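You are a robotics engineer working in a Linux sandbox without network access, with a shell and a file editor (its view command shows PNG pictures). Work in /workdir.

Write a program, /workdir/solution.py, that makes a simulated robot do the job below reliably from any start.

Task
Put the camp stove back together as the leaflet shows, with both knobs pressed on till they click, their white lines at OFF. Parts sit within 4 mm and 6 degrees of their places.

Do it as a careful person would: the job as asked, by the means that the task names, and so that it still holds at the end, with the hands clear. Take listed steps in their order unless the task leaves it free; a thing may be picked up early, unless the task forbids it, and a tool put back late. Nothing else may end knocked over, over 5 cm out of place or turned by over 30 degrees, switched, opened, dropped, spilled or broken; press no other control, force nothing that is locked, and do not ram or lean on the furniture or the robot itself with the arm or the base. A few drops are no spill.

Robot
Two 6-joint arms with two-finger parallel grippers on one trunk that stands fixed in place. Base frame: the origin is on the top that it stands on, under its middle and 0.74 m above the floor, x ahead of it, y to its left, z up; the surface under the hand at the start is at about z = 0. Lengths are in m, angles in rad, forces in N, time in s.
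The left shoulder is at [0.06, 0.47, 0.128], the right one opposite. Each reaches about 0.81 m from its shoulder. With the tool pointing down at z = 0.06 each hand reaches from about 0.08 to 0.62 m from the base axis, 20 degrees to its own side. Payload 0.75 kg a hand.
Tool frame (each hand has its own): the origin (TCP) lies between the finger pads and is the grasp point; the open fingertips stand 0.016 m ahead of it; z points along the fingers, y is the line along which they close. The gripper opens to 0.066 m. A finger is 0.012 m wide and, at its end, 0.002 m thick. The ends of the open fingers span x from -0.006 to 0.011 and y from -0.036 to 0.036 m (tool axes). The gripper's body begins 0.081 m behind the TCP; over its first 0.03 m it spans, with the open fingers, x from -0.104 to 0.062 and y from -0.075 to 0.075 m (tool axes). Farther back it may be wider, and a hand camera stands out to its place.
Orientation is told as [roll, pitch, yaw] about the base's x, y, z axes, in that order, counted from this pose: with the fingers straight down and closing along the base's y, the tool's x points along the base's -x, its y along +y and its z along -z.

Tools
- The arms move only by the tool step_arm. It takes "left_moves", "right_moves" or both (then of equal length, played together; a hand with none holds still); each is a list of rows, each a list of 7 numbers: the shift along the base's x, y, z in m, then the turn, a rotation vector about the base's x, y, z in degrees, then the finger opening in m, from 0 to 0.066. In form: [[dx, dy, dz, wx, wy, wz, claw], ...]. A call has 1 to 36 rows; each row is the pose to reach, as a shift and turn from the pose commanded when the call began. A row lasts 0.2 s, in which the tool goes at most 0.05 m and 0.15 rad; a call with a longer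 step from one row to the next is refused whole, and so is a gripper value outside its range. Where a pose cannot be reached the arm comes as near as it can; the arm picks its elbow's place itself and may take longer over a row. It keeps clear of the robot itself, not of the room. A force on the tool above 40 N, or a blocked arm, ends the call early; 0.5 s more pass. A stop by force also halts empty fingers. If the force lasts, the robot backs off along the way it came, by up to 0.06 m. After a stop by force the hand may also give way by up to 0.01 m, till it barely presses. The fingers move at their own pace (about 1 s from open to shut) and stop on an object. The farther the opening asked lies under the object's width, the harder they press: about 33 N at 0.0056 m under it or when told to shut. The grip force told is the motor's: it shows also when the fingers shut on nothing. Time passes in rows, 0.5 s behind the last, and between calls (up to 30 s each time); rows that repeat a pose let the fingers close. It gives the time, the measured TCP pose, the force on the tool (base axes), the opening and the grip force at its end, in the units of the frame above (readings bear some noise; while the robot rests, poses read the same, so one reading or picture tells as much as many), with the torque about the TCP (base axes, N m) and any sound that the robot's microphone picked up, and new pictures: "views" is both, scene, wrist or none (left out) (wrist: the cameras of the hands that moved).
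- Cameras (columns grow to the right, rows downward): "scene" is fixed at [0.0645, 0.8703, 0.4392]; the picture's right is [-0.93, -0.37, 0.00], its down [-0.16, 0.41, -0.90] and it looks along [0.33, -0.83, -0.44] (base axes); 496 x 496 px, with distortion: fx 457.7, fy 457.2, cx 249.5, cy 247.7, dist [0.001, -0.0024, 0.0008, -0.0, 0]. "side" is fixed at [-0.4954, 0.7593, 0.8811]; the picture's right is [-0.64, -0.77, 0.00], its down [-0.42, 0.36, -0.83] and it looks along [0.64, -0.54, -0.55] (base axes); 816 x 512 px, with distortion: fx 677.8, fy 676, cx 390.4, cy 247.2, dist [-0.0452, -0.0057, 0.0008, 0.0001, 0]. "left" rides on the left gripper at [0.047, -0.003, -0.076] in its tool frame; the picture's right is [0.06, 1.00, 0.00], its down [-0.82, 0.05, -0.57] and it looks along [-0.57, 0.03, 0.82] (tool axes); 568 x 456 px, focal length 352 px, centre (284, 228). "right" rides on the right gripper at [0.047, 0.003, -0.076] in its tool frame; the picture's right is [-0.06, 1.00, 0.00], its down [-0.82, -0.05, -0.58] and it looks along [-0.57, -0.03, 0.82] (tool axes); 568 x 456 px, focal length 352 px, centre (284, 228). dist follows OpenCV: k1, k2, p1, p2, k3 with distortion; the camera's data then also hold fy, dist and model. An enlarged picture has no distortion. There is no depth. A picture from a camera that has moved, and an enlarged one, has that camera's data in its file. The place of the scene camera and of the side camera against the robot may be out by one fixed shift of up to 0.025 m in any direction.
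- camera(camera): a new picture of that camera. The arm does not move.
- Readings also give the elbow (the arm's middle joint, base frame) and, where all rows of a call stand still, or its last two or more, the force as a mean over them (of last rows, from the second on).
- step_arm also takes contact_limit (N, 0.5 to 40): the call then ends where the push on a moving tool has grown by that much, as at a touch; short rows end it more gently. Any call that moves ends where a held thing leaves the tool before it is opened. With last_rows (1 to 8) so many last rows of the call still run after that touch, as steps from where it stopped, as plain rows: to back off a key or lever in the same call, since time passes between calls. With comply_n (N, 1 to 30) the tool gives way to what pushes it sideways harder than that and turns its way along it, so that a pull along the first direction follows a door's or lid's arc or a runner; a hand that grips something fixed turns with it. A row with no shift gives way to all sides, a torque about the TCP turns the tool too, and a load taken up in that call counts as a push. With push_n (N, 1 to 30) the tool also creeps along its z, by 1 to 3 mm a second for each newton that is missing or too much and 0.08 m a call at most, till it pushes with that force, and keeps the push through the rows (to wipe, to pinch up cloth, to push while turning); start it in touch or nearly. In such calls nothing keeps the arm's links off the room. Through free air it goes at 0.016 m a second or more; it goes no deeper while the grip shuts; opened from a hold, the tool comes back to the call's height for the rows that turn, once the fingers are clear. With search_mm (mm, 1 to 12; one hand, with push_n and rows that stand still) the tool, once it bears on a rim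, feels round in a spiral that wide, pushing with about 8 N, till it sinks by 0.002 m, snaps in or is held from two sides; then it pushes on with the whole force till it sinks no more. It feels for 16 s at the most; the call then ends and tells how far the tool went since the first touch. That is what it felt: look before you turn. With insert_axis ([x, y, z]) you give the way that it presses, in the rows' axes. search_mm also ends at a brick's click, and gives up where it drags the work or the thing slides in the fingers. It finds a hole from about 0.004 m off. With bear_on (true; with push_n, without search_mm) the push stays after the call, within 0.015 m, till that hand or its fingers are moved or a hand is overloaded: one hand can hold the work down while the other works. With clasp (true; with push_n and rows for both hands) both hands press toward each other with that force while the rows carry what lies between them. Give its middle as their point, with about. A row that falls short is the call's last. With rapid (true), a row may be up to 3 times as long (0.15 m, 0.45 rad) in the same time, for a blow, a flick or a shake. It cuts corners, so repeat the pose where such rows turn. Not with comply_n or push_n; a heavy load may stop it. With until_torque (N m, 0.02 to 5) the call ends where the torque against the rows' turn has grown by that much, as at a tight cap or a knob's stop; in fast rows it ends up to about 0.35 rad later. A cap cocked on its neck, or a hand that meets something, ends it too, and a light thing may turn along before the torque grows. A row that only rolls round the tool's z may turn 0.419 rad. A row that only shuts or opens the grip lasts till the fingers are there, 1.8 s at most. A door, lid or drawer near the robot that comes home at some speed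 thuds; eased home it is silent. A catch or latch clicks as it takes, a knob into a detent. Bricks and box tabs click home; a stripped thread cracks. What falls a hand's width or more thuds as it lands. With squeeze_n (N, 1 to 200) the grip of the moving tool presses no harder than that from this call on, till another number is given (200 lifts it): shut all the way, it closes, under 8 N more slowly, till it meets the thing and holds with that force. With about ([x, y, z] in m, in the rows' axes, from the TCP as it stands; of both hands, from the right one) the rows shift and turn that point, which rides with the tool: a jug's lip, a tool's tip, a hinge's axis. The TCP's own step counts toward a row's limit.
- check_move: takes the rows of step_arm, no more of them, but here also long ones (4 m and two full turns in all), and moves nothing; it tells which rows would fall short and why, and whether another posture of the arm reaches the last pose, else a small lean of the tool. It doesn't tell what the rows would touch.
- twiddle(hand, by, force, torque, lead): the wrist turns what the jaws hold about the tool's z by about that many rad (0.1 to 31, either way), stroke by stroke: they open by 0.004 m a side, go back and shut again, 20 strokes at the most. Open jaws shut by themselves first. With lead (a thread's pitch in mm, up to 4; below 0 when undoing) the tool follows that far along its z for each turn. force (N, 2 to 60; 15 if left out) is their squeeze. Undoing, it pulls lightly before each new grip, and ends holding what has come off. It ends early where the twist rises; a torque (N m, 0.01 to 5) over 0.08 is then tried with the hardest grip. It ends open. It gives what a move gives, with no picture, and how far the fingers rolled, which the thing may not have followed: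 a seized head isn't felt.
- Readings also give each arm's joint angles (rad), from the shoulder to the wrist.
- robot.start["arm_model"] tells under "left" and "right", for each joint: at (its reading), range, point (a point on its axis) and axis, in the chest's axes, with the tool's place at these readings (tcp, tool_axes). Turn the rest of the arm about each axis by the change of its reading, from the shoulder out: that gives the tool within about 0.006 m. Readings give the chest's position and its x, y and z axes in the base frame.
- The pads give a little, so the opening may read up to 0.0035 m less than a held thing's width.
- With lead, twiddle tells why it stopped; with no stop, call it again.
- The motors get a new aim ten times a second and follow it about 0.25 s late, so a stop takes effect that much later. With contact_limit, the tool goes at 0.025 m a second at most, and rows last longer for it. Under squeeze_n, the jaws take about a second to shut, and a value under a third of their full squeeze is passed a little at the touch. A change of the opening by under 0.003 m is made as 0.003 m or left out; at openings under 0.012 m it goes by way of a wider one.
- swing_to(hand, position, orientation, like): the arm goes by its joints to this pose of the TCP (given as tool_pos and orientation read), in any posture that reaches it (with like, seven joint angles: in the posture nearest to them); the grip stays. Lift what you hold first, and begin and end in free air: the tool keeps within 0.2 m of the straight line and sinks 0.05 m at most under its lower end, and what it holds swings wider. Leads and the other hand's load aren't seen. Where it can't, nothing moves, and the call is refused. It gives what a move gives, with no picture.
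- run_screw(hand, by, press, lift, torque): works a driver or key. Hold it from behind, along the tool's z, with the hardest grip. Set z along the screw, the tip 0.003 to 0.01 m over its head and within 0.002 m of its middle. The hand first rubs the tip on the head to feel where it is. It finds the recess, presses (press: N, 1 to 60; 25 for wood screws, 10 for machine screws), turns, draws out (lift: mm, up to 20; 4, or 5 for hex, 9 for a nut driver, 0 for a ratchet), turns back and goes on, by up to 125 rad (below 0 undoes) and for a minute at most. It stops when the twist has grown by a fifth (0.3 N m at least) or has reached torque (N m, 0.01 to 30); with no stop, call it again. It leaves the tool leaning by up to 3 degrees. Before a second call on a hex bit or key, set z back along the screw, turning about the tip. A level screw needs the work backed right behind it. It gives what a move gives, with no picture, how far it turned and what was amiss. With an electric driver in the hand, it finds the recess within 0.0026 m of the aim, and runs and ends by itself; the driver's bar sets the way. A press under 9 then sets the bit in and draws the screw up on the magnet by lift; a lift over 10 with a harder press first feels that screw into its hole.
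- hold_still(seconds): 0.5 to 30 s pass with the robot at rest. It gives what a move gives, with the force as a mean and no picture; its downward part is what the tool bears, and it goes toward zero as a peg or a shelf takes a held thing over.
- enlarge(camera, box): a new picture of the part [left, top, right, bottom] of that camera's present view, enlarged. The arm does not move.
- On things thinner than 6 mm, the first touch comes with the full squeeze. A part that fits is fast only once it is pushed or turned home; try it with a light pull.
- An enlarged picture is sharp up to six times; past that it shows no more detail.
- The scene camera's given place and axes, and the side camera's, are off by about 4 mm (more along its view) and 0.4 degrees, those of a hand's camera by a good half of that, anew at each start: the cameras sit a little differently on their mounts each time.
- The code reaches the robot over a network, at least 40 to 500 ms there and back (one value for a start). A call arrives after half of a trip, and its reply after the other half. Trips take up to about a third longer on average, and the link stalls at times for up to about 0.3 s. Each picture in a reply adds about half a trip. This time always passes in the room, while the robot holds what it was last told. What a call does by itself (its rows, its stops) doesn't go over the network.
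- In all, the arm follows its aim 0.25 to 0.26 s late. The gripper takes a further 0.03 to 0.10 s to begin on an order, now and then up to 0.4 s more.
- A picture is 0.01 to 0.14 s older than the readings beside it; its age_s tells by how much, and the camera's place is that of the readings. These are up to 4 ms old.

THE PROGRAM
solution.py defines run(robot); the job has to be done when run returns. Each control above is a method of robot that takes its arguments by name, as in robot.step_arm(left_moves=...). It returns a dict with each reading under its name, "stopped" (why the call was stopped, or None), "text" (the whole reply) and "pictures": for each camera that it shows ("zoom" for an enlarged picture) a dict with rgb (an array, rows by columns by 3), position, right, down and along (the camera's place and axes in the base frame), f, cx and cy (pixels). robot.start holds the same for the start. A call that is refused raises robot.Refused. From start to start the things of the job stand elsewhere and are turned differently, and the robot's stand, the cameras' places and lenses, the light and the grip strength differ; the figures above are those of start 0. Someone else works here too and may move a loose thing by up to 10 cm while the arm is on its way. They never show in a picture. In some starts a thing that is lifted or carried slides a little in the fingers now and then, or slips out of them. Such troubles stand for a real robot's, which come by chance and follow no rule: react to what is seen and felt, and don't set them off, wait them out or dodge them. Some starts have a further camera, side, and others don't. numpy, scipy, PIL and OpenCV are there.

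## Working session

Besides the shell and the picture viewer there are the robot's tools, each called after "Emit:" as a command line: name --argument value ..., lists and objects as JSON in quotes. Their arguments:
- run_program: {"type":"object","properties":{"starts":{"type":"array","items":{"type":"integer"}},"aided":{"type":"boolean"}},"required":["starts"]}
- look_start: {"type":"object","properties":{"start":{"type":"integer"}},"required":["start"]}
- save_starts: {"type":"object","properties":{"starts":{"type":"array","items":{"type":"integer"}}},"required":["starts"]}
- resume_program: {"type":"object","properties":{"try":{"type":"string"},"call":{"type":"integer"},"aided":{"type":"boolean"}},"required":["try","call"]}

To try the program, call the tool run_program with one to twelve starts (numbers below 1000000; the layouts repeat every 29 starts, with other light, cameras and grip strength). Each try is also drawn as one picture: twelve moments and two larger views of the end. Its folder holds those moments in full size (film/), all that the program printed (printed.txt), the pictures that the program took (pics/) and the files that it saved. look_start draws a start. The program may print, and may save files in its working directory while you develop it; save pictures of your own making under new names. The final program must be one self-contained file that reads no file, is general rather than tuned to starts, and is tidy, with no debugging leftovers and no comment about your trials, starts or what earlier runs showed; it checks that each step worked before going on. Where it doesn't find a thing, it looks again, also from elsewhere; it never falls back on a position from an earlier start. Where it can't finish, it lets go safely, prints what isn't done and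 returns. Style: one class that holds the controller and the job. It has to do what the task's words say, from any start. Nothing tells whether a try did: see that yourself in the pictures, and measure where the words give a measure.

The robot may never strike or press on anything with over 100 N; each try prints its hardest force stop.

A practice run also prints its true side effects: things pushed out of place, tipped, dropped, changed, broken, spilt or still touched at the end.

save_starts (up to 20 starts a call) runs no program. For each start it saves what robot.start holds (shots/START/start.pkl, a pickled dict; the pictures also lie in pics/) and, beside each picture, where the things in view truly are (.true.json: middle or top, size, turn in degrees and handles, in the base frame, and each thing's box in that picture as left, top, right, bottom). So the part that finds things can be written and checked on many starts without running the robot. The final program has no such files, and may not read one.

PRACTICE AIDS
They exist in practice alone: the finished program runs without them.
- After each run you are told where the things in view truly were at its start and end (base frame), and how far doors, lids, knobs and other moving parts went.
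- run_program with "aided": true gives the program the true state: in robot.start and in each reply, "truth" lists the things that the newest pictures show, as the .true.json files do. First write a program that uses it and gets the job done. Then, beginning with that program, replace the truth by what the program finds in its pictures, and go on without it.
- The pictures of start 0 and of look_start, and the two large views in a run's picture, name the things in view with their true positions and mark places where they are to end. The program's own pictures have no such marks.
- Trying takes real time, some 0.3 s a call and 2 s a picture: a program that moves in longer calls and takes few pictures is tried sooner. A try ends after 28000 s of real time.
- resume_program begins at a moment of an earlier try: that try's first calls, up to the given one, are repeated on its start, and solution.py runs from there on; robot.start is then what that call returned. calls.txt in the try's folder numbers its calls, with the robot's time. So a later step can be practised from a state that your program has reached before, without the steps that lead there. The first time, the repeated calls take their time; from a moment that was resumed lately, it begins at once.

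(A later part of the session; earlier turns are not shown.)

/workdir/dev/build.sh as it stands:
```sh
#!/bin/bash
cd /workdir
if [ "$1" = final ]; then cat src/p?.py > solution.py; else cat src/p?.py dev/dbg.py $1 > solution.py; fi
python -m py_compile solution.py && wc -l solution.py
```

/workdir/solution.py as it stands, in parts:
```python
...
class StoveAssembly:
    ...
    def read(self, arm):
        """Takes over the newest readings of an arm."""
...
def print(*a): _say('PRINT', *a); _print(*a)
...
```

```bash
cd /workdir && sed -n 1,420p src/p4.py
```

```text
# ---------------------------------------------------------------- the controller and the job

PLAY = np.array([3.5, 20, 9.5, 5.5, 5.7, 5.5]) / 1000  # how far each joint trails its command while it moves, rad
DROOP = 0.045  # how much lower the tool hangs for each metre of reach
OPEN = 0.066
OVER_ALL = 0.102  # the tool's height at which the fingers pass over any part that lies on the table
DOWNWARD = np.array([0, 0, -1.0])
BLOCKED = 20  # the push at which the hand has surely met something, N
ATTEMPTS = 15

# Ways in which a part may have moved between the pads: its swing (degrees), then its shift along the tool's x and z.
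SLIDES = [(0, 0, 0), (0, 0, 6), (0, 6, 0), (0, -6, 0), (12, 0, 0), (-12, 0, 0), (24, 0, 0), (-24, 0, 0)]

# Lookouts: bearing (degrees outward), reach and height about an arm's foot, then the tool's lean and twist.
STOVE_LOOKOUTS = [(-55, 0.37, 0.24, 0, 30), (-48, 0.42, 0.22, 12, -25), (-58, 0.36, 0.2, -5, 0),
                  (-45, 0.3, 0.27, 0, 0), (-65, 0.4, 0.25, 0, 20), (-35, 0.4, 0.25, 5, -20)]
TABLE_LOOKOUTS = [(-72, 0.25, 0.26, 26, 0), (-34, 0.26, 0.27, 22, 0), (-2, 0.25, 0.27, 24, 0), (-2, 0.42, 0.25, 12, 0),
                  (-17, 0.44, 0.24, 6, 12)]
MORE_LOOKOUTS = [(-45, 0.42, 0.25, 15, 0), (-70, 0.38, 0.25, 20, -30), (-20, 0.33, 0.25, 15, 0), (15, 0.3, 0.25, 20, 0),
                 (-55, 0.24, 0.22, 30, 0), (-10, 0.24, 0.22, 30, 0), (-8, 0.47, 0.21, 0, 0), (-25, 0.47, 0.22, 0, 0)]
PARKED = (-22, 0.33, 0.21, 0, 0)


class Setback(Exception):
    """A step didn't come off."""


class StoveAssembly:
    """Controls the two arms and does the job."""

    def __init__(self, robot):
        self.robot, self.reply = robot, robot.start
        self.arms = [self.new_arm('left', 1), self.new_arm('right', -1)]

    # ------------------------------------------------------------ the arms' state

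    def new_arm(self, name, side):
        model = self.reply['arm_model'][name]
        chest = pose(np.transpose(self.reply['chest axes']), self.reply['chest position'])
        points = apply(chest, model['point'])[JOINTS]
        home = chest @ pose(Rotation.from_matrix(np.transpose(model['tool_axes'])).as_matrix(), model['tcp'])
        arm = Rec(name=name, side=side, zero=np.array(model['at'])[JOINTS], limits=np.array(model['range'])[JOINTS].T,
                  points=points, axes=unit(np.array(model['axis'])[JOINTS] @ chest[:3, :3].T), home=home,
                  length=norm(points[2] - points[1]) + norm(points[4] - points[2]),
                  hand_length=norm(home[:3, 3] - points[4]), state=np.zeros(len(STATE_DOUBT)),
                  doubt=np.diag(STATE_DOUBT ** 2), lead=np.zeros(6), opening=OPEN, sightings=0,
                  camera_located=False, held=None, clicked=False, last_seen=None, misled=[], loose={}, placed={})
        arm.limits[1, 0], arm.limits[:, 4] = WAIST_LIMIT, (WRIST_LIMIT, arm.limits[1, 4] - 0.06)
        self.read(arm)
        shot = self.reply['pictures'][name]
        axes = Rotation.from_matrix(np.c_[shot['right'], shot['down'], shot['along']]).as_matrix()
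        arm.mount = inv(chain(arm, arm.q)[0]) @ pose(axes, shot['position'])
        arm.white_balance = np.float32(shot['rgb'].mean() / shot['rgb'].mean((0, 1)))
        return arm

    def read(self, arm):
        """Takes over the newest readings of an arm."""
        reading = lambda key: self.reply[f'{arm.name}_{key}']
        tool = pose(Rotation.from_euler('xyz', reading('orientation')).as_matrix(), reading('tool_pos')) @ DOWN
        angles = np.array(reading('joint angles'))[JOINTS]
        q = joints_for(arm, tool, angles)
        arm.q = angles if q is None or abs(q - angles).max() > 0.02 else q
        arm.width, arm.force = reading('gripper_width'), np.array(reading('contact_force'))

    def other(self, arm):
        return self.arms[arm is self.arms[0]]

    def tool(self, arm):
        return true_tool(arm, arm.q)

    def seat(self, arm, part, seen_by=None):
        """Where that arm's part belongs, by the calibration of the arm that looks at it."""
        return stove_pose((seen_by or arm).state) @ shift(part.place[0] * MM, arm.side * part.place[1] * MM, part.seat)

    def installed(self, seen_by):
        """The parts that are already on the stove, each with its pose by the calibration of that arm."""
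        return [(part, self.seat(arm, part, seen_by)) for arm in self.arms for part in arm.placed.values()]

    # ------------------------------------------------------------ moving

    def commands(self, arm, path):
        """The poses to command, from the present one on, to lead the joints along a path, and the lead at its end.

        Each joint is commanded ahead by the play that its friction gives it."""
        def command(q):
            T = chain(arm, q)[0]
            return shift(z=DROOP * norm(T[:2, 3] - arm.points[0, :2])) @ T

        lead, last, poses = arm.lead, arm.q, [command(arm.q + arm.lead)]
        for q in path:
            lead, last, before = np.clip(lead + q - last, -PLAY, PLAY), q, poses[-1]
            move = gap(before, command(q + lead))
            count = int(max(norm(move[:3]) / 0.147, norm(move[3:]) / 0.049)) + 1
            poses += [nudge(before, k / count * move) for k in range(1, count + 1)]
        return poses, lead

    def drive(self, paths, views='none', **options):
        """Leads arms along paths of joint readings, given as (arm, path)."""
        plans = [self.commands(arm, path) for arm, path in paths]
        count = max(len(poses) for poses, _ in plans)
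        for first in range(0, count - 1, 36):
            moves = {}
            for (arm, _), (poses, _) in zip(paths, plans):
                start, *rest = (poses + poses[-1:] * count)[first:min(first + 37, count)]
                moves[f'{arm.name}_moves'] = [
                    np.r_[(T - start)[:3, 3], turn_vector((T @ inv(start))[:3, :3]) / DEG, arm.opening].tolist()
                    for T in rest]
            try:
                self.reply = self.robot.step_arm(**moves, views=views, **options)
            except self.robot.Refused as refusal:
                raise Setback(f'a move was refused: {refusal}') from refusal
            trouble = self.reply['stopped'] or next((key for key in self.reply if 'out of reach' in key), None)
            for (arm, path), (_, lead) in zip(paths, plans):
                self.read(arm)
                left_over = np.clip(path[-1] + lead - arm.q, -PLAY, PLAY)
                arm.lead = np.zeros(6) if trouble else np.where(abs(lead) >= PLAY, lead, left_over)
                if arm.held and (arm.width < 1 * MM or 'left the tool' in (trouble or '')):
                    arm.last_seen, arm.held = self.tool(arm) @ arm.held.T, None
                    raise Setback('it slipped out of the fingers')
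            if trouble and 'search_mm' not in options:
                raise Setback(trouble)

    def joints(self, arm, T, q=None):
        q = aim(arm, T, q)
        if q is None:
            raise Setback('a pose is out of reach')
        return q

    def straight(self, arm, goal):
        """The joint path on which the tool goes straight to goal."""
        start, path = self.tool(arm), [arm.q]
        move = gap(start, goal)
        count = int(max(norm(move[:3]) / 0.11, norm(move[3:]) / 0.015)) + 1
        for share in np.arange(1, count + 1) / count:
            path.append(self.joints(arm, nudge(start, share * move), path[-1]))
        return path[1:]

    def sweep(self, arm, q, end):
        """The path on which the joints go evenly from q to end, the tool sinking no lower than on a straight line."""
        poses = [true_tool(arm, q + share * (end - q)) for share in np.linspace(0, 1, 7)]
        moves = np.array([gap(a, b) for a, b in zip(poses, poses[1:])])
        count = int(6 * max(norm(moves[:, :3], axis=1).max() / 0.135, norm(moves[:, 3:], axis=1).max() / 0.044)) + 1
        path = []
        for share in np.r_[np.arange(0.5, count), count] / count:
            angles = q + share * (end - q)
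            T = true_tool(arm, angles)
            sag = (1 - share) * poses[0][2, 3] + share * poses[-1][2, 3] - T[2, 3]
            raised = aim(arm, shift(z=sag) @ T, angles) if sag > MM else None
            path.append(angles if raised is None else raised)
        return path

    def within_reach(self, arm, T):
        """The pose T, drawn toward the arm's foot or away from it as far as the arm needs."""
        outward, outline = np.r_[unit(T[:2, 3] - arm.points[0, :2]), 0], cloud(hand(OPEN))
        for _ in range(60):
            if stretch(arm, T) > arm.length - 22 * MM:
                T = shift(*-3 * MM * outward) @ T
            elif self.own_room(arm, T, outline) < 10 * MM:
                T = shift(*3 * MM * outward) @ T
            else:
                break
        return T

    def raised(self, arm, q, height, inward=0):
        """The joints with the tool drawn inward and brought up to a height, or as near to it as they can."""
        T = true_tool(arm, q)
        T = shift(*-inward * unit(T[:2, 3] - arm.points[0, :2])) @ T
        for rise in [*np.arange(height - T[2, 3], MM, -0.02), 0]:
            higher = aim(arm, self.within_reach(arm, shift(z=rise) @ T), q)
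            if higher is not None:
                return higher
        return q

    def route(self, arm, goal):
        """A joint path to goal, over whatever stands in the way."""
        end = self.joints(arm, goal)
        if not arm.sightings:
            return self.sweep(arm, arm.q, end)
        room = self.room(arm)
        ends = [true_tool(arm, q) for q in (arm.q, end)]
        at_ends = [room(T) - 2 * MM for T in ends]

        def spare(T):
            """The room left at T beyond what is needed, which is less only close to a tight end."""
            return room(T) - min(22 * MM, *(least + 0.3 * norm((T - E)[:3, 3]) for least, E in zip(at_ends, ends)))

        low, high = sorted(T[2, 3] for T in ends)
        ways = [(height, inward) for height in [low, *(high + np.arange(0, 0.15, 0.025))] for inward in (0, 0.06, 0.12)]
        routes = []
        for height, inward in sorted(ways, key=lambda way: way[0] + 0.7 * way[1]):
            up, down = (q if T[2, 3] >= height else self.raised(arm, q, height) for q, T in zip((arm.q, end), ends))
            middle = [self.raised(arm, (up + down) / 2, height, inward)] if inward else []
            stops = [arm.q, up, *middle, down, end]
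            legs = [self.sweep(arm, a, b) for a, b in zip(stops, stops[1:]) if abs(a - b).max() > 0.002]
            path = [q for leg in legs for q in leg] or [end]
            routes.append((min(spare(true_tool(arm, q)) for q in path), path))
            if routes[-1][0] >= 0:
                break
        return max(routes, key=lambda route: route[0])[1]

    def travel(self, *goals):
        """Brings arms, given as (arm, tool pose), to their goals."""
        self.drive([(arm, self.route(arm, goal)) for arm, goal in goals])

    def glide(self, arm, goal):
        self.drive([(arm, self.straight(arm, goal))])

    def step(self, arm, point, move, rot):
        """Shifts a point that rides with the tool by a small move, and turns the tool toward the orientation rot.

        Joints that would first have to take up their play are spared where a slight lean does as well."""
        riding = lambda x: true_tool(arm, arm.q + x) @ shift(*point)
        now, before = riding(0), arm.q
        error, J = gap(now, pose(rot, now[:3, 3] + move)), slopes(now, riding, 6)
        weights = np.repeat([0.015 * (1 + (norm(error[:3]) / DEG) ** 4), 1], 3) ** 2
        change = np.linalg.solve(J, error)
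        for _ in range(2):
            slack = 1.5 * (PLAY - np.sign(change) * arm.lead)
            change = np.linalg.solve(J.T * weights @ J + np.diag(slack ** 2), J.T * weights @ error)
        self.drive([(arm, [before + change])])
        arm.lead = np.where(abs(arm.q - before) > 0.004, np.sign(arm.q - before) * PLAY, arm.lead)

    def approach(self, arm, goal, point, way):
        """Brings the tool to goal along a direction, in ever shorter steps that each take out the sideways error of a
        point that rides with it. Returns how far that point is left short, and how far aside."""
        def errors():
            error = apply(goal, point) - apply(self.tool(arm), point)
            return error @ way, error - (error @ way) * way

        ahead, aside = errors()
        allowance = max(ahead, 0) + 20 * MM
        for _ in range(16):
            if ahead < 1 * MM and (norm(aside) < 1 * MM or ahead < -2 * MM) or allowance < 0:
                break
            stride = ahead / np.ceil(ahead / np.clip(0.5 * ahead, 4.5 * MM, 25 * MM)) if ahead > 1 * MM else 0
            self.step(arm, point, aside + stride * way, goal[:3, :3])
            (ahead, aside), allowance = errors(), allowance - max(stride, norm(aside))
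            if -arm.force @ way > BLOCKED:
                break
        return ahead, norm(aside)

    def set_fingers(self, arm, opening):
        arm.opening = opening
        self.drive([(arm, [arm.q])])

    def let_go(self, arm):
        """Opens the fingers a little, draws them back from the thing and lifts the hand."""
        arm.held = None
        self.set_fingers(arm, min(OPEN, arm.width + 15 * MM))
        if self.tool(arm)[2, 3] < 0.19:
            self.glide(arm, self.within_reach(arm, self.tool(arm) @ shift(z=-0.035)))
        arm.opening = OPEN
        self.drive([(arm, self.sweep(arm, arm.q, self.raised(arm, arm.q, min(self.tool(arm)[2, 3] + 0.04, 0.24))))])

    def lookout(self, arm, bearing, reach, height, lean, twist):
        """The tool's pose for a lookout; it leans less where the wrist can't bend so far."""
        foot = shift(*arm.points[0, :2]) @ spin(z=arm.side * bearing * DEG)
        upright = foot @ shift(reach, 0, height) @ spin(z=arm.side * twist * DEG) @ DOWN
        poses = [self.within_reach(arm, upright @ spin(y=(lean - less) * DEG)) for less in (0, 4, 8, 12, 16)]
        return next((T for T in poses if aim(arm, T) is not None), poses[-1])

    def lookout_at(self, arm, point, distance, lean):
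        """A tool pose from which the camera has a point well in view."""
        bearing = np.arctan2(*(point - arm.points[0])[1::-1])
        bearing = arm.side * max(arm.side * bearing, -70 * DEG)
        return self.within_reach(arm, shift(*point) @ spin(z=bearing) @ DOWN @ spin(y=lean * DEG) @ shift(z=-distance))

    def park(self, *arms):
        self.travel(*[(arm, self.lookout(arm, *PARKED)) for arm in arms])

    # ------------------------------------------------------------ keeping clear

    def own_room(self, arm, T, outline):
        """How far the hand is from the arm's foot, and the upper arm from the walls, with the tool at T."""
        foot = distance(FOOT, apply(T, outline) - (*arm.points[0, :2], 0))
        if not arm.sightings:
            return foot
        return min(foot, distance(WALLS, apply(inv(stove_pose(arm.state)), [elbow_corner(arm, T)])) - 55 * MM)

    def room(self, arm, opening=None, without=None):
        """A function that tells how far the hand, with what it holds, is from other things at a tool pose."""
        stove, held, support = stove_pose(arm.state), arm.held, arm.loose.get(PAN_SUPPORT.name, without)
        things = [apply(item.T, item.part.points) for item in arm.loose.values() if item is not without]
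        things += [apply(T, part.points) for part, T in self.installed(arm)]
        things = np.vstack(things + [apply(stove, cloud(POSTS + JETS + SPINDLES))])
        solids = hand(arm.width if opening is None else opening)
        outline = np.vstack([cloud(solids)] + ([apply(held.T, held.part.points)] if held else []))

        def clearance(T):
            near = apply(inv(T), things[norm(things - T[:3, 3], axis=1) < 0.22])
            gaps = [distance(solids, near), distance(FIXTURES, apply(inv(stove) @ T, outline)),
                    self.own_room(arm, T, outline)]
            if held:
                gaps.append(distance(held.part.bulk, apply(inv(held.T), near)))
            if support is not without:
                gaps.append(distance(PAN_SUPPORT.bulk, apply(inv(support.T) @ T, outline)))
            return min(gaps)
        return clearance

    # ------------------------------------------------------------ seeing the stove

    def picture(self, arm, hide_fingers=True):
        shot = self.reply['pictures'][arm.name]
        hidden = np.ones(shot['rgb'].shape[:2], np.uint8)
        hidden[4:-4, 4:-4] = 0
        pic = Rec(smooth=cv2.GaussianBlur(shot['rgb'] * arm.white_balance, (0, 0), 0.7), hidden=hidden, q=arm.q,
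                  f=shot['f'], centre=np.array([shot['cx'], shot['cy']]) - 0.5)
        return covered(pic, [(fingers(arm.width), inv(arm.mount))], 5) if hide_fingers else pic

    def look(self, *arms):
        """New pictures from the hands' cameras."""
        self.drive([(arm, [arm.q]) for arm in arms], views='wrist')
        return [self.picture(arm) for arm in arms]

    def camera(self, arm, pic):
        return true_tool(arm, pic.q) @ arm.mount

    def views(self, arm, pictures):
        return [(pic, self.camera(arm, pic)) for pic in pictures]

    def locate_camera(self, arm):
        """Finds where the camera sits on the hand from the outline of the open fingers."""
        fit = fit_shape([(self.picture(arm, False), arm.mount)], fingers(arm.width)[:2], np.eye(4), spread(0.12, 5),
                        (30, 20, 12, 6, 3, 2), step=0.7 * MM)
        if fit.support > 0.5:
            arm.mount, arm.camera_located = inv(fit.T) @ arm.mount, True

    def expect(self, arm, pic):
        """The stove's pose in a picture by the arm's calibration, its covariance, and its slopes by the state."""
        seen = lambda x: inv(true_tool(arm, pic.q, arm.state + x) @ arm.mount) @ stove_pose(arm.state + x)
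        J = slopes(seen(0), seen, len(arm.state))
        return seen(0), J @ arm.doubt @ J.T + J[:, HAND] @ spread(0.06, 0.2) @ J[:, HAND].T, J

    def learn(self, arm, pic, T):
        """Updates the arm's calibration on a picture that shows the stove at about T in the camera's frame."""
        arm.doubt = arm.doubt + np.diag(STATE_DRIFT ** 2)
        expected, doubt, J = self.expect(arm, pic)
        fit = fit_shape([(pic, np.eye(4))], STOVE, T, doubt, (3, 2), expected)
        gain = arm.doubt @ J.T @ inv(doubt)
        arm.state, arm.doubt = arm.state + gain @ gap(expected, fit.T), arm.doubt - gain @ (doubt - fit.doubt) @ gain.T

    def sight_stove(self, arm, pic):
        """Refines the calibration on what the picture shows of the stove, which may have been pushed a little.
        Tells whether it was seen."""
        things = [(part.shape, T) for part, T in self.installed(arm)]
        things += [(owner.held.part.shape, self.shared(arm, owner) @ self.tool(owner) @ owner.held.T)
                   for owner in self.arms if owner.held]
        pic = covered(pic, [(shape, inv(self.camera(arm, pic)) @ T) for shape, T in things])
        views, (expected, doubt, _) = [(pic, np.eye(4))], self.expect(arm, pic)
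        fit = fit_shape(views, STOVE, expected, doubt, (10, 6, 3, 2))
        if fit.count < 0.45 * fit.total:
            pushed = fit_shape(views, STOVE, expected, doubt + spread((0, 0, 1.5), (8, 8, 0)), (24, 12, 6, 3, 2))
            if pushed.count > max(2 * fit.count, 0.6 * pushed.total, 80):
                fit = pushed
                for one in self.arms:
                    one.doubt[PLACE, PLACE] += np.diag([8 * MM, 8 * MM, 1.5 * DEG]) ** 2
        if fit.count < 0.5 * fit.total + 5:
            return False
        self.learn(arm, pic, fit.T)
        return True

    def shared(self, arm, owner):
        """Takes poses by the calibration of owner to those by that of arm, by way of the stove."""
        return stove_pose(arm.state) @ inv(stove_pose(owner.state))

    def find_stove(self, arm, pic):
        """Looks for the stove anywhere in the picture and calibrates on it."""
        views, cam = [(pic, np.eye(4))], self.camera(arm, pic)
        fits = [fit_shape(views, STOVE, T, spread(2, 8), (10, 6, 3, 2)) for T in stove_guesses(pic, cam)]
        best = max(fits, key=lambda fit: fit.count * fit.support, default=None)
        if not best or best.support < 0.45 or best.count < 100:
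            return False
        place = (cam @ best.T)[:2, 3]
        if not arm.sightings or norm(place - arm.state[PLACE][:2]) > 0.05:
            arm.doubt[PLACE], arm.doubt[:, PLACE] = 0, 0
            arm.doubt[PLACE, PLACE] = np.diag(STATE_DOUBT[PLACE] ** 2)
            arm.state[PLACE], arm.sightings = (*place, 0), 0
        self.learn(arm, pic, best.T)
        arm.sightings += 1
        return True

    def calibrate(self):
        """Finds the stove, and learns from several views of it where each hand really is."""
        for arm in self.arms:
            self.locate_camera(arm)
        for number, view in enumerate(STOVE_LOOKOUTS, 1):
            self.travel(*[(arm, self.lookout(arm, *view)) for arm in self.arms])
            for arm, pic in zip(self.arms, self.look(*self.arms)):
                if not arm.camera_located:
                    self.locate_camera(arm)
                if not self.find_stove(arm, pic) and arm.sightings:
                    arm.sightings += self.sight_stove(arm, pic)
            if number >= 3 and all(arm.sightings >= 3 for arm in self.arms):
                return
        if not all(arm.sightings for arm in self.arms):
            raise Setback('the stove was not found')

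    # ------------------------------------------------------------ seeing the parts

    def search(self, arm, part, views, lost=False):
        """Looks for a part in views of the arm's half of the work; notes it and tells whether it was seen.

        A part that is lost may also lie on the stove, and any way up."""
        stove, known = inv(stove_pose(arm.state)), arm.loose.get(part.name)
        levels = [6 * MM] + [PLATE_HEIGHT + height * MM for height in {3, 16, 30, part.seat / MM} if lost]

        def allowed(places, level):
            x, y = np.moveaxis(places @ stove[:2, :2].T + stove[:2, 3], -1, 0)
            borne = (abs(x) < 0.135) & (abs(y) < 0.215) if level > 0.05 else (x < -0.14) | (abs(y) > 0.222)
            reach = norm(places - arm.points[0, :2], axis=-1)
            off_robot = (reach > 0.1) & (norm(places, axis=-1) > 0.13)
            near = norm(places - known.T[:2, 3], axis=-1) < 0.13 if known else True
            return borne & near & off_robot & (reach < 0.66) & (y * arm.side > -0.05) & (abs(y) < 0.65) & (x < 0.37)

        def fit_at(group, T, thorough=False):
            group = sorted(group, key=lambda view: -shown(view, part, T) ** 2 / norm((view[1] - T)[:3, 3]))[:2]
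            fit = fit_part(group, part, T, thorough)
            misled = sum(norm(fit.T[:2, 3] - place) < 15 * MM for place in arm.misled)
            taken = any(not lost or item.part.small and merit(fit_part(group, item.part, item.T)) > 0.5
```

```bash
cd /workdir && sed -n 420,900p src/p4.py
```

```text
            taken = any(not lost or item.part.small and merit(fit_part(group, item.part, item.T)) > 0.5
                        for item in arm.loose.values() if item is not known and norm((fit.T - item.T)[:2, 3]) < 25 * MM)
            fit.count *= misled < 2 and not taken and credible(group, part, fit)
            return fit

        fits = [fit_at(views, T) for T in (arm.last_seen, self.seat(arm, part)) if T is not None and lost]
        middle = arm.points[0, :2] + (0.27, -0.13 * arm.side)
        for group in [views] + [[view] for view in views if len(views) > 1]:
            for level in levels:
                for T in part_guesses(group, part, middle, level, lambda places: allowed(places, level)):
                    fit = fit_at(group, T)
                    if allowed(fit.T[:2, 3], level):
                        fits.append(fit)
                        if merit(fit) > 0.62:
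                            break
            fits.sort(key=merit, reverse=True)
            if lost and fits and merit(fits[0]) < 0.62:
                fits = [fit_at(views, fit.T, True) for fit in fits[:4]]
            best = max(fits, key=merit, default=None)
            if best and merit(best) > 0.5:
                arm.loose[part.name] = Rec(part=part, T=best.T)
                return True
        return False

    def survey(self):
        """Looks over the table on both sides and notes where the parts lie."""
        pictures = []
        for view in TABLE_LOOKOUTS:
            self.travel(*[(arm, self.lookout(arm, *view)) for arm in self.arms])
            pictures.append(self.look(*self.arms))
        for arm, own in zip(self.arms, zip(*pictures)):
            for pic in own:
                self.sight_stove(arm, pic)
            for part in PARTS:
                self.search(arm, part, self.views(arm, own))

    def locate(self, arm, part):
        """The part as last seen. If it is lost, the arm looks for it round that place and then all over its side."""
        if part.name in arm.loose:
            return arm.loose[part.name]
        goals = [self.lookout(arm, *view) for view in TABLE_LOOKOUTS + MORE_LOOKOUTS]
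        if arm.last_seen is not None:
            place = arm.last_seen[:2, 3]
            goals.sort(key=lambda T: norm(apply(T, (-0.05, 0, 0.23))[:2] - place))
            goals.insert(0, self.lookout_at(arm, np.r_[place - 0.05 * unit(place - arm.points[0, :2]), 0], 0.23, 0))
        arm.opening, room = OPEN, self.room(arm, OPEN)
        for goal in (T for T in goals if room(T) > 15 * MM and aim(arm, T) is not None):
            self.travel((arm, goal))
            pic, = self.look(arm)
            self.sight_stove(arm, pic)
            if self.search(arm, part, self.views(arm, [pic]), lost=True):
                return arm.loose[part.name]
        arm.misled = []
        raise Setback('it is nowhere to be seen')

    def forget(self, arm, item):
        arm.last_seen = arm.loose.pop(item.part.name).T

    def inspect(self, arm, item):
        """Looks from above at a part and at what lies round it, for any of it may have been moved."""
        views, part = self.views(arm, self.look(arm)), item.part
        fit = fit_part(views, part, item.T)
        if merit(fit) < part.sure:
            fit = fit_part(views, part, item.T, True)
        there = merit(fit) > (0.55 if part.shape is SHIELD else 0.4) and credible(views, part, fit)
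        if there:
            item.T = fit.T
        else:
            self.forget(arm, item)
            arm.misled.append(item.T[:2, 3])
            self.search(arm, part, views, lost=True)
        for other in [other for other in arm.loose.values() if other.part is not part]:
            if merit(fit_part(views, other.part, other.T)) > 0.4 or self.search(arm, other.part, views):
                continue
            if other.part is PAN_SUPPORT and shown(views[0], other.part, other.T) > 0.3:
                self.forget(arm, other)
                raise Setback('something next to it was moved')
        if not there:
            raise Setback('it is not where it was')

    def refit(self, arm, item):
        """Measures a part from close by."""
        part = item.part
        fit = fit_part(self.views(arm, self.look(arm)), part, item.T)
        if len(part.turns) > 4:
            fit.T = fit.T @ spin(z=-heading(inv(item.T) @ fit.T))
        if merit(fit) < (0.2 if part.shape is SHIELD else 0.4) or norm(gap(item.T, fit.T)[:3]) > 20 * DEG:
            self.forget(arm, item)
            raise Setback('it is not where it was')
        item.T = fit.T

    def stove_views(self, arm, watchers):
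        """New views from the watching arms, calibrated on the stove and given in the frame of arm."""
        views = []
        for watcher, pic in zip(watchers, self.look(*watchers)):
            self.sight_stove(watcher, pic)
            if watcher is not arm:
                things = [(part.shape, T) for part, T in self.installed(watcher)]
                things.append((hand(arm.width), self.shared(watcher, arm) @ self.tool(arm)))
                pic = covered(pic, [(shape, inv(self.camera(watcher, pic)) @ T) for shape, T in things])
            views.append((pic, self.shared(arm, watcher) @ self.camera(watcher, pic)))
        return views

    def measure_held(self, arm, watchers):
        """Measures how the part sits in the fingers, where it may have slid or swung between the pads."""
        held, views = arm.held, self.stove_views(arm, watchers)
        views = [(pic, inv(self.tool(arm)) @ cam) for pic, cam in views]
        slid = lambda x: nudge(shift(*PAD), x) @ shift(*-PAD) @ held.T
        J = slopes(held.T, slid, 6)
        doubt = J @ spread((1.5, 5, 1.5), (4, 0.7, 4)) @ J.T
        fits = []
        for pitch, x, z in SLIDES:
            T = slid(np.array([0, pitch * DEG, 0, x * MM, 0, z * MM]))
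            fits.append(fit_face(views[1], held.part, T) if held.part.shape is SHIELD else
                        fit_shape(views, held.part.shape, T, doubt, (16, 10, 5, 3, 2), step=1.0 * MM))
            if merit(fits[-1]) > 0.65:
                break
        best = max(fits, key=merit)
        if merit(best) > 0.4:
            held.T = best.T
        if tilt(held.T @ held.plan.hold) > 22 * DEG:
            raise Setback('it has swung in the fingers')
        return merit(best) > 0.4

    def misfit(self, arm, item=None):
        """How far a loose part, or else the held one, is from its seat: sideways, upward, and by which angle."""
        part, T = (item.part, item.T) if item else (arm.held.part, self.tool(arm) @ arm.held.T)
        D = inv(self.seat(arm, part)) @ T
        askew = 0 if len(part.turns) > 4 else min(abs(np.angle(np.exp(1j * (heading(D) - part.turns)))))
        return norm(apply(D, (0, 0, part.height / 2))[:2]), D[2, 3], max(tilt(D), askew)

    def seated(self, arm, item=None):
        aside, up, angle = self.misfit(arm, item)
        return aside < 3.2 * MM and -4 * MM < up < 2.5 * MM and angle < 4.5 * DEG

    # ------------------------------------------------------------ choosing a grasp

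    def cheapest(self, arm, options, room):
        """The best of some options, each a cost, a key and the tool's poses for it, the one at the work first."""
        def strain(poses):
            T = poses[0]
            outward = unit(T[:2, 3] - arm.points[0, :2])
            spare = arm.length - max(stretch(arm, P) for P in poses)
            return (0.5 * np.arccos(np.clip(-unit(T[:2, 0]) @ outward, -1, 1)) ** 2 / np.pi + 2 * tilt(T @ DOWN) ** 2
                    + (3 * max(0, 1 - spare / 0.03) ** 2 if spare > 8 * MM and T[2, 2] < -0.4 else np.inf))

        best, options = (np.inf, None), [(cost + strain(poses), key, poses) for cost, key, poses in options]
        for cost, key, poses in sorted(options, key=lambda option: option[0]):
            if cost >= best[0]:
                break
            cost += room(poses)
            if cost < best[0] and all(aim(arm, T) is not None for T in poses):
                best = cost, key
        return best

    def way_out(self, arm, item):
        """The level shift that brings a part out from under the loose pan support; zero if it doesn't lie there."""
        support = arm.loose.get(PAN_SUPPORT.name, item)
        place = apply(inv(support.T) @ item.T, (0, 0, item.part.height / 2))
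        axis = abs(place[:2]).argmax()
        depth = 0 if support is item else max(LEG * MM + item.part.radius + 16 * MM - abs(place[axis]), 0)
        return depth * np.sign(place[axis]) * support.T[:2, axis]

    def pick_poses(self, arm, item, stance, hold):
        """The tool's poses to take a part: on it, just clear of it, looking at it, and with it lifted."""
        part, T = item.part, item.T @ stance
        lowest = apply(T, part.points)[:, 2].min()
        grasp = shift(z=max(PLATE_HEIGHT - lowest, 0) if lowest > 0.04 else 0) @ T @ hold
        depth = (part.height - hold[2, 3] if hold[2, 2] < -0.8 else part.radius) + 16 * MM
        lift = shift(*self.way_out(arm, item), max(0.04 - lowest, part.entry + 0.018))
        return grasp, grasp @ shift(z=-depth - 10 * MM), grasp @ shift(z=-depth - 0.045), lift @ grasp

    def place_poses(self, part, T, hold):
        """The tool's poses to put a part in: seated, hovering, and drawn back empty."""
        return T @ hold, shift(z=part.hover) @ T @ hold, T @ hold @ shift(z=-0.035)

    def rests(self, arm, part, hold, lean):
        """Ways to stand a part on the free spot of the plate, each a cost and a pose counted from the part's seat.

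        Where the hand can't lean far enough to bring it upright, it is left on its edge, from which it tips over."""
        spot, ways = shift(*np.subtract(REST, part.place) * (MM, arm.side * MM), -part.seat), []
        for tip in {max(abs(lean) - most * DEG, 0) for most in (30, 45, 60)}:
            T = spin(*-np.sign(lean) * tip * hold[:3, 1])
            edge = part.points[apply(T, part.points)[:, 2].argmin()]
            T = shift(*edge * (1, 1, 0) - apply(T, edge)) @ T
            if tip < 95 * DEG:
                cost = 1.5 + tip + 4 * (tip > 80 * DEG)
                ways += [(cost, spot @ spin(z=angle * DEG) @ T) for angle in range(0, 360, 15)]
        return ways

    def plan(self, arm, item):
        """Chooses how to hold a part, so that the hand has room and reach both where it lies and where it goes."""
        part, seat = item.part, self.seat(arm, item.part)
        rooms = {opening: self.room(arm, opening, item) for opening in {style.opening for style in part.grips}}
        outlines = {opening: np.vstack([solid.corners for solid in hand(opening)]) for opening in rooms}
        lowest = apply(item.T, part.points)[:, 2].min()
        floor = PLATE_HEIGHT if lowest > 0.04 else min(lowest + 3 * MM, BOARD_HEIGHT)
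        squeeze = lambda gap, wanted: 4 * max(0, 1 - gap / wanted) ** 2 + 20 * (gap < 0)

        def at_pick(poses):
            below = apply(poses[0], outlines[style.opening])[:, 2].min() - floor
            return squeeze(min(map(rooms[style.opening], poses)), 15 * MM) + squeeze(below, 5 * MM)

        def at_seat(poses):
            return squeeze(min(map(rooms[style.opening], poses)) + 5 * MM, 12 * MM)

        turns = [(0, spin(z=angle)) for angle in part.turns]
        rocked = [(0.8, S @ spin(x=s * 3.5 * DEG)) for _, S in turns for s in SIDES if part.shape is SHIELD]
        stances = turns + [(cost, S) for cost, S in rocked if tilt(item.T @ S) < 5.5 * DEG]
        best = 20, None
        for style, lean in ((style, lean) for style in part.grips for lean in style.leans):
            hold, least = style.hold(lean), 3 * lean ** 2 if style.firm else 1.5
            if least >= best[0]:
                continue
            options = [(cost, S, self.pick_poses(arm, item, S, hold)) for cost, S in stances]
            pick = self.cheapest(arm, options, at_pick)
            if least + pick[0] < best[0]:
                targets = [(least, S) for _, S in turns] if style.firm else self.rests(arm, part, hold, lean)
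                options = [(cost, S, self.place_poses(part, seat @ S, hold)) for cost, S in targets]
                place = self.cheapest(arm, options, at_seat)
                if pick[0] + place[0] < best[0]:
                    best = pick[0] + place[0], Rec(style=style, hold=hold, stance=pick[1], target=place[1])
        if not best[1]:
            self.forget(arm, item)
            raise Setback('there is no room to take it')
        return best[1]

    # ------------------------------------------------------------ the steps

    def visit(self, arm, item):
        """Brings the open hand over a part and inspects it."""
        part, arm.opening = item.part, OPEN
        if part.shape is SHIELD:
            self.travel((arm, self.lookout_at(arm, apply(item.T, (0, 0, part.height / 2)), 0.13, -25)))
        else:
            plan = self.plan(arm, item)
            above = self.pick_poses(arm, item, plan.stance, plan.hold)[2]
            self.travel((arm, self.within_reach(arm, shift(z=max(OVER_ALL - above[2, 3], 0)) @ above)))
        self.inspect(arm, item)

    def pick(self, arm, item):
        """Takes a part that has just been visited, and lifts it."""
        part, plan = item.part, self.plan(arm, item)
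        poses = lambda: self.pick_poses(arm, item, plan.stance, plan.hold)
        arm.opening = plan.style.opening
        if norm(gap(self.tool(arm), poses()[2])[:3]) > 20 * DEG:
            self.travel((arm, poses()[2]))
        self.glide(arm, poses()[1])
        self.refit(arm, item)
        (grasp, _, _, lifted), way_out = poses(), self.way_out(arm, item)
        short, aside = self.approach(arm, grasp, PAD, grasp[:3, 2])
        if short > 4 * MM or aside > 4 * MM:
            raise Setback('the fingers did not get to it')
        self.set_fingers(arm, 0)
        if not max(plan.style.width - 4.5 * MM, 1 * MM) < arm.width < plan.style.width + 2 * MM:
            self.forget(arm, item)
            raise Setback('the fingers missed it')
        squared = nudge(plan.hold, gap(grasp, self.tool(arm)) * (0, 1, 0, 1, 0, 1))
        arm.held = Rec(part=part, T=inv(squared), plan=plan, origin=item.T @ plan.stance)
        arm.clicked &= part.shape is not KNOB
        del arm.loose[part.name]
        if way_out.any():
            self.glide(arm, shift(z=8 * MM) @ grasp)
            self.glide(arm, shift(*way_out, 8 * MM) @ grasp)
        self.glide(arm, lifted)

    def sink(self, arm, goal):
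        """Lowers the held part straight down to the height that it has with the tool at goal, letting it be guided."""
        depth = (self.tool(arm) - goal)[2, 3]
        count = int(np.ceil(depth / (7 * MM)))
        for _ in range(count):
            self.step(arm, arm.held.T[:3, 3], depth / count * DOWNWARD, self.tool(arm)[:3, :3])

    def press_on(self, arm):
        """Lets the held knob feel for its spindle, and presses it down till it clicks."""
        for force in (20, 30):
            self.drive([(arm, [arm.q] * 8)], push_n=force, search_mm=5, insert_axis=DOWNWARD.tolist())
            arm.clicked = any(sound in str(self.reply.get('heard')) for sound in ('snap', 'click'))
            if arm.clicked or not 0 < self.misfit(arm)[1] < 7 * MM:
                break
        return arm.clicked

    def insert(self, arm, watchers, goal):
        """Lowers the hovering part into its seat; goal(height) is the tool's pose with the part that high above it."""
        held, part = arm.held, arm.held.part
        lower = lambda height: self.approach(arm, goal(height), held.T[:3, 3], DOWNWARD)
        measured = self.measure_held(arm, watchers)
        lower(part.entry + 10 * MM)
        if not (self.measure_held(arm, watchers) or measured) or lower(part.entry + 3 * MM)[1] > 1.8 * MM:
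            return False
        if part.shape is KNOB:
            return self.press_on(arm)
        if part.shape is SHIELD:
            self.sink(arm, goal(part.entry - 9 * MM))
            self.measure_held(arm, watchers)
            _, up, angle = self.misfit(arm)
            if up > part.entry - 4 * MM or angle > 4 * DEG:
                return False
            lower(5 * MM)
        for depth in (1 * MM, 3 * MM):
            if self.misfit(arm)[1] > 1 * MM:
                self.sink(arm, goal(-depth))
        self.measure_held(arm, watchers)
        return self.seated(arm)

    def place(self, arm):
        """Carries the held part to the stove, puts it in, lets go and looks how it sits."""
        held, part = arm.held, arm.held.part
        seat = lambda: self.seat(arm, part) @ held.plan.target
        if not held.plan.style.firm:
            self.set_down(arm, seat())
            return self.let_go(arm)
        goal = lambda height: shift(z=height) @ seat() @ inv(held.T)
        goals = [(arm, goal(part.hover))]
        if part.shape is SHIELD:
            across = stove_pose(self.other(arm).state) @ shift(SLOT[0] * MM, -0.06 * arm.side, 0.16)
            across = across @ spin(z=arm.side * np.pi / 2) @ DOWN @ spin(y=-20 * DEG)
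            goals.append((self.other(arm), self.within_reach(self.other(arm), across)))
        watchers = [watcher for watcher, _ in goals]
        self.travel(*goals)
        for _ in range(4):
            if self.insert(arm, watchers, goal):
                break
            self.glide(arm, shift(z=goal(part.hover)[2, 3] - self.tool(arm)[2, 3]) @ self.tool(arm))
        else:
            raise Setback('it would not go into its seat')
        self.let_go(arm)
        arm.last_seen = seat()
        views = self.stove_views(arm, watchers)
        fit = fit_face(views[1], part, seat()) if part.shape is SHIELD else fit_placed(views, part, seat())
        if merit(fit) > 0.35:
            arm.loose[part.name] = Rec(part=part, T=fit.T)
        if len(watchers) > 1:
            self.park(self.other(arm))

    def set_down(self, arm, T):
        """Sets the held part down at T, with the hand turned as planned even if the part has swung."""
        held, part, arm.last_seen = arm.held, arm.held.part, T
        grasp = T @ held.plan.hold
        planned, now = apply(T, part.points), apply(grasp @ held.T, part.points)
        goal = shift(*(planned - now).mean(0)[:2], max(planned[:, 2].min() - now[:, 2].min(), -3 * MM)) @ grasp
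        self.travel((arm, self.within_reach(arm, shift(z=part.entry + 0.03) @ goal)))
        self.glide(arm, shift(z=part.entry + 0.015) @ goal)
        self.approach(arm, goal, held.T[:3, 3], DOWNWARD)

    def put_back(self, arm):
        """Sets down what the hand holds where it was taken."""
        if arm.held:
            self.set_down(arm, arm.held.origin)
            arm.loose[arm.held.part.name] = Rec(part=arm.held.part, T=arm.held.origin)

    def covers(self, arm, part, stuck):
        """Whether the loose pan support stands over a small part, or next to a part with which the arm is stuck."""
        if part is PAN_SUPPORT or PAN_SUPPORT.name in arm.placed:
            return False
        support = self.locate(arm, PAN_SUPPORT)
        if not stuck:
            return part.small and self.way_out(arm, self.locate(arm, part)).any()
        place = arm.loose[part.name].T if part.name in arm.loose else arm.last_seen
        return place is None or abs((inv(support.T) @ place)[:2, 3]).max() < 0.17

    def stand_aside(self, arm, support):
        """Moves the pan support to the freest spot beside the stove."""
        self.visit(arm, support)
        self.pick(arm, support)
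        held, room = arm.held, self.room(arm)

        def freedom(T):
            grasp = T @ held.plan.hold
            return 0 if aim(arm, grasp) is None else min(room(grasp), norm((T - held.origin)[:3, 3]) - 0.13)

        grid = [(x * MM, arm.side * y * MM, 0) for x in range(-200, 201, 20) for y in range(300, 451, 25)]
        places = apply(stove_pose(arm.state), grid)
        spot = max((shift(x, y, 4 * MM) @ spin(z=heading(held.origin)) for x, y, _ in places), key=freedom)
        if freedom(spot) > 8 * MM:
            held.origin = spot
        self.put_back(arm)
        self.let_go(arm)

    def recover(self, arm):
        """After a setback: sets down what the hand holds, and draws the hands clear. Each gets a second try."""
        for action, one in [(self.put_back, arm), (self.let_go, arm), (self.park, self.other(arm))]:
            for _ in range(2):
                with suppress(Setback):
                    action(one)
                    break

    def install(self, arm, part):
        """Puts one part in its place, starting over till it is seen to sit there."""
        arm.misled = []
        done = lambda item: self.seated(arm, item) and (arm.clicked or part.shape is not KNOB)
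        for attempt in range(1, ATTEMPTS + 1):
            try:
                if self.covers(arm, part, stuck=attempt % 4 == 0):
                    self.stand_aside(arm, arm.loose[PAN_SUPPORT.name])
                item = self.locate(arm, part)
                if not done(item):
                    self.visit(arm, item)
                if done(item):
                    arm.placed[part.name], arm.last_seen = arm.loose.pop(part.name).part, None
                    with suppress(Setback):
                        self.park(arm)
                    return
                self.pick(arm, item)
                self.place(arm)
            except Setback as setback:
                print(f'Setback with the {arm.name} {part.name}: {setback}')
                self.recover(arm)
        raise Setback(f'the {arm.name} {part.name} could not be put in its place')

    def run(self):
        """Does the job in the leaflet's order. If anything stops it, the hands let go and what is left is told."""
        try:
            self.calibrate()
            self.survey()
            for part in PARTS:
                for arm in self.arms:
                    self.install(arm, part)
        except Exception as trouble:
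            print('Stopped:', trouble)
            for arm in self.arms:
                self.recover(arm)
        missing = [f'{arm.name} {part.name}' for part in PARTS for arm in self.arms if part.name not in arm.placed]
        print('Not done: ' + ', '.join(missing) if missing else 'The stove is assembled.')


def run(robot):
    StoveAssembly(robot).run()
```

```bash
cd /workdir && dev/build.sh final && awk 'length>120' solution.py | wc -l && (python -m pyflakes solution.py 2>/dev/null || echo "no pyflakes") && cp -r src src_v032 && python - <<'E'
import ast,re
s=open('/workdir/solution.py').read()
t=ast.parse(s)
names=[]
for n in t.body:
    if isinstance(n,(ast.FunctionDef,ast.ClassDef)): names.append(n.name)
    if isinstance(n,ast.ClassDef):
        names+= [m.name for m in n.body if isinstance(m,ast.FunctionDef)]
    if isinstance(n,ast.Assign):
        for x in n.targets:
            names+=[y.id for y in ast.walk(x) if isinstance(y,ast.Name)]
    if isinstance(n,(ast.Import,ast.ImportFrom)):
        names+=[(a.asname or a.name) for a in n.names]
for k in names:
    if len(re.findall(r'\b'+re.escape(k)+r'\b',s))<2: print('unused',k)
E
```

```text
1562 solution.py
0
no pyflakes
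unused __init__
```

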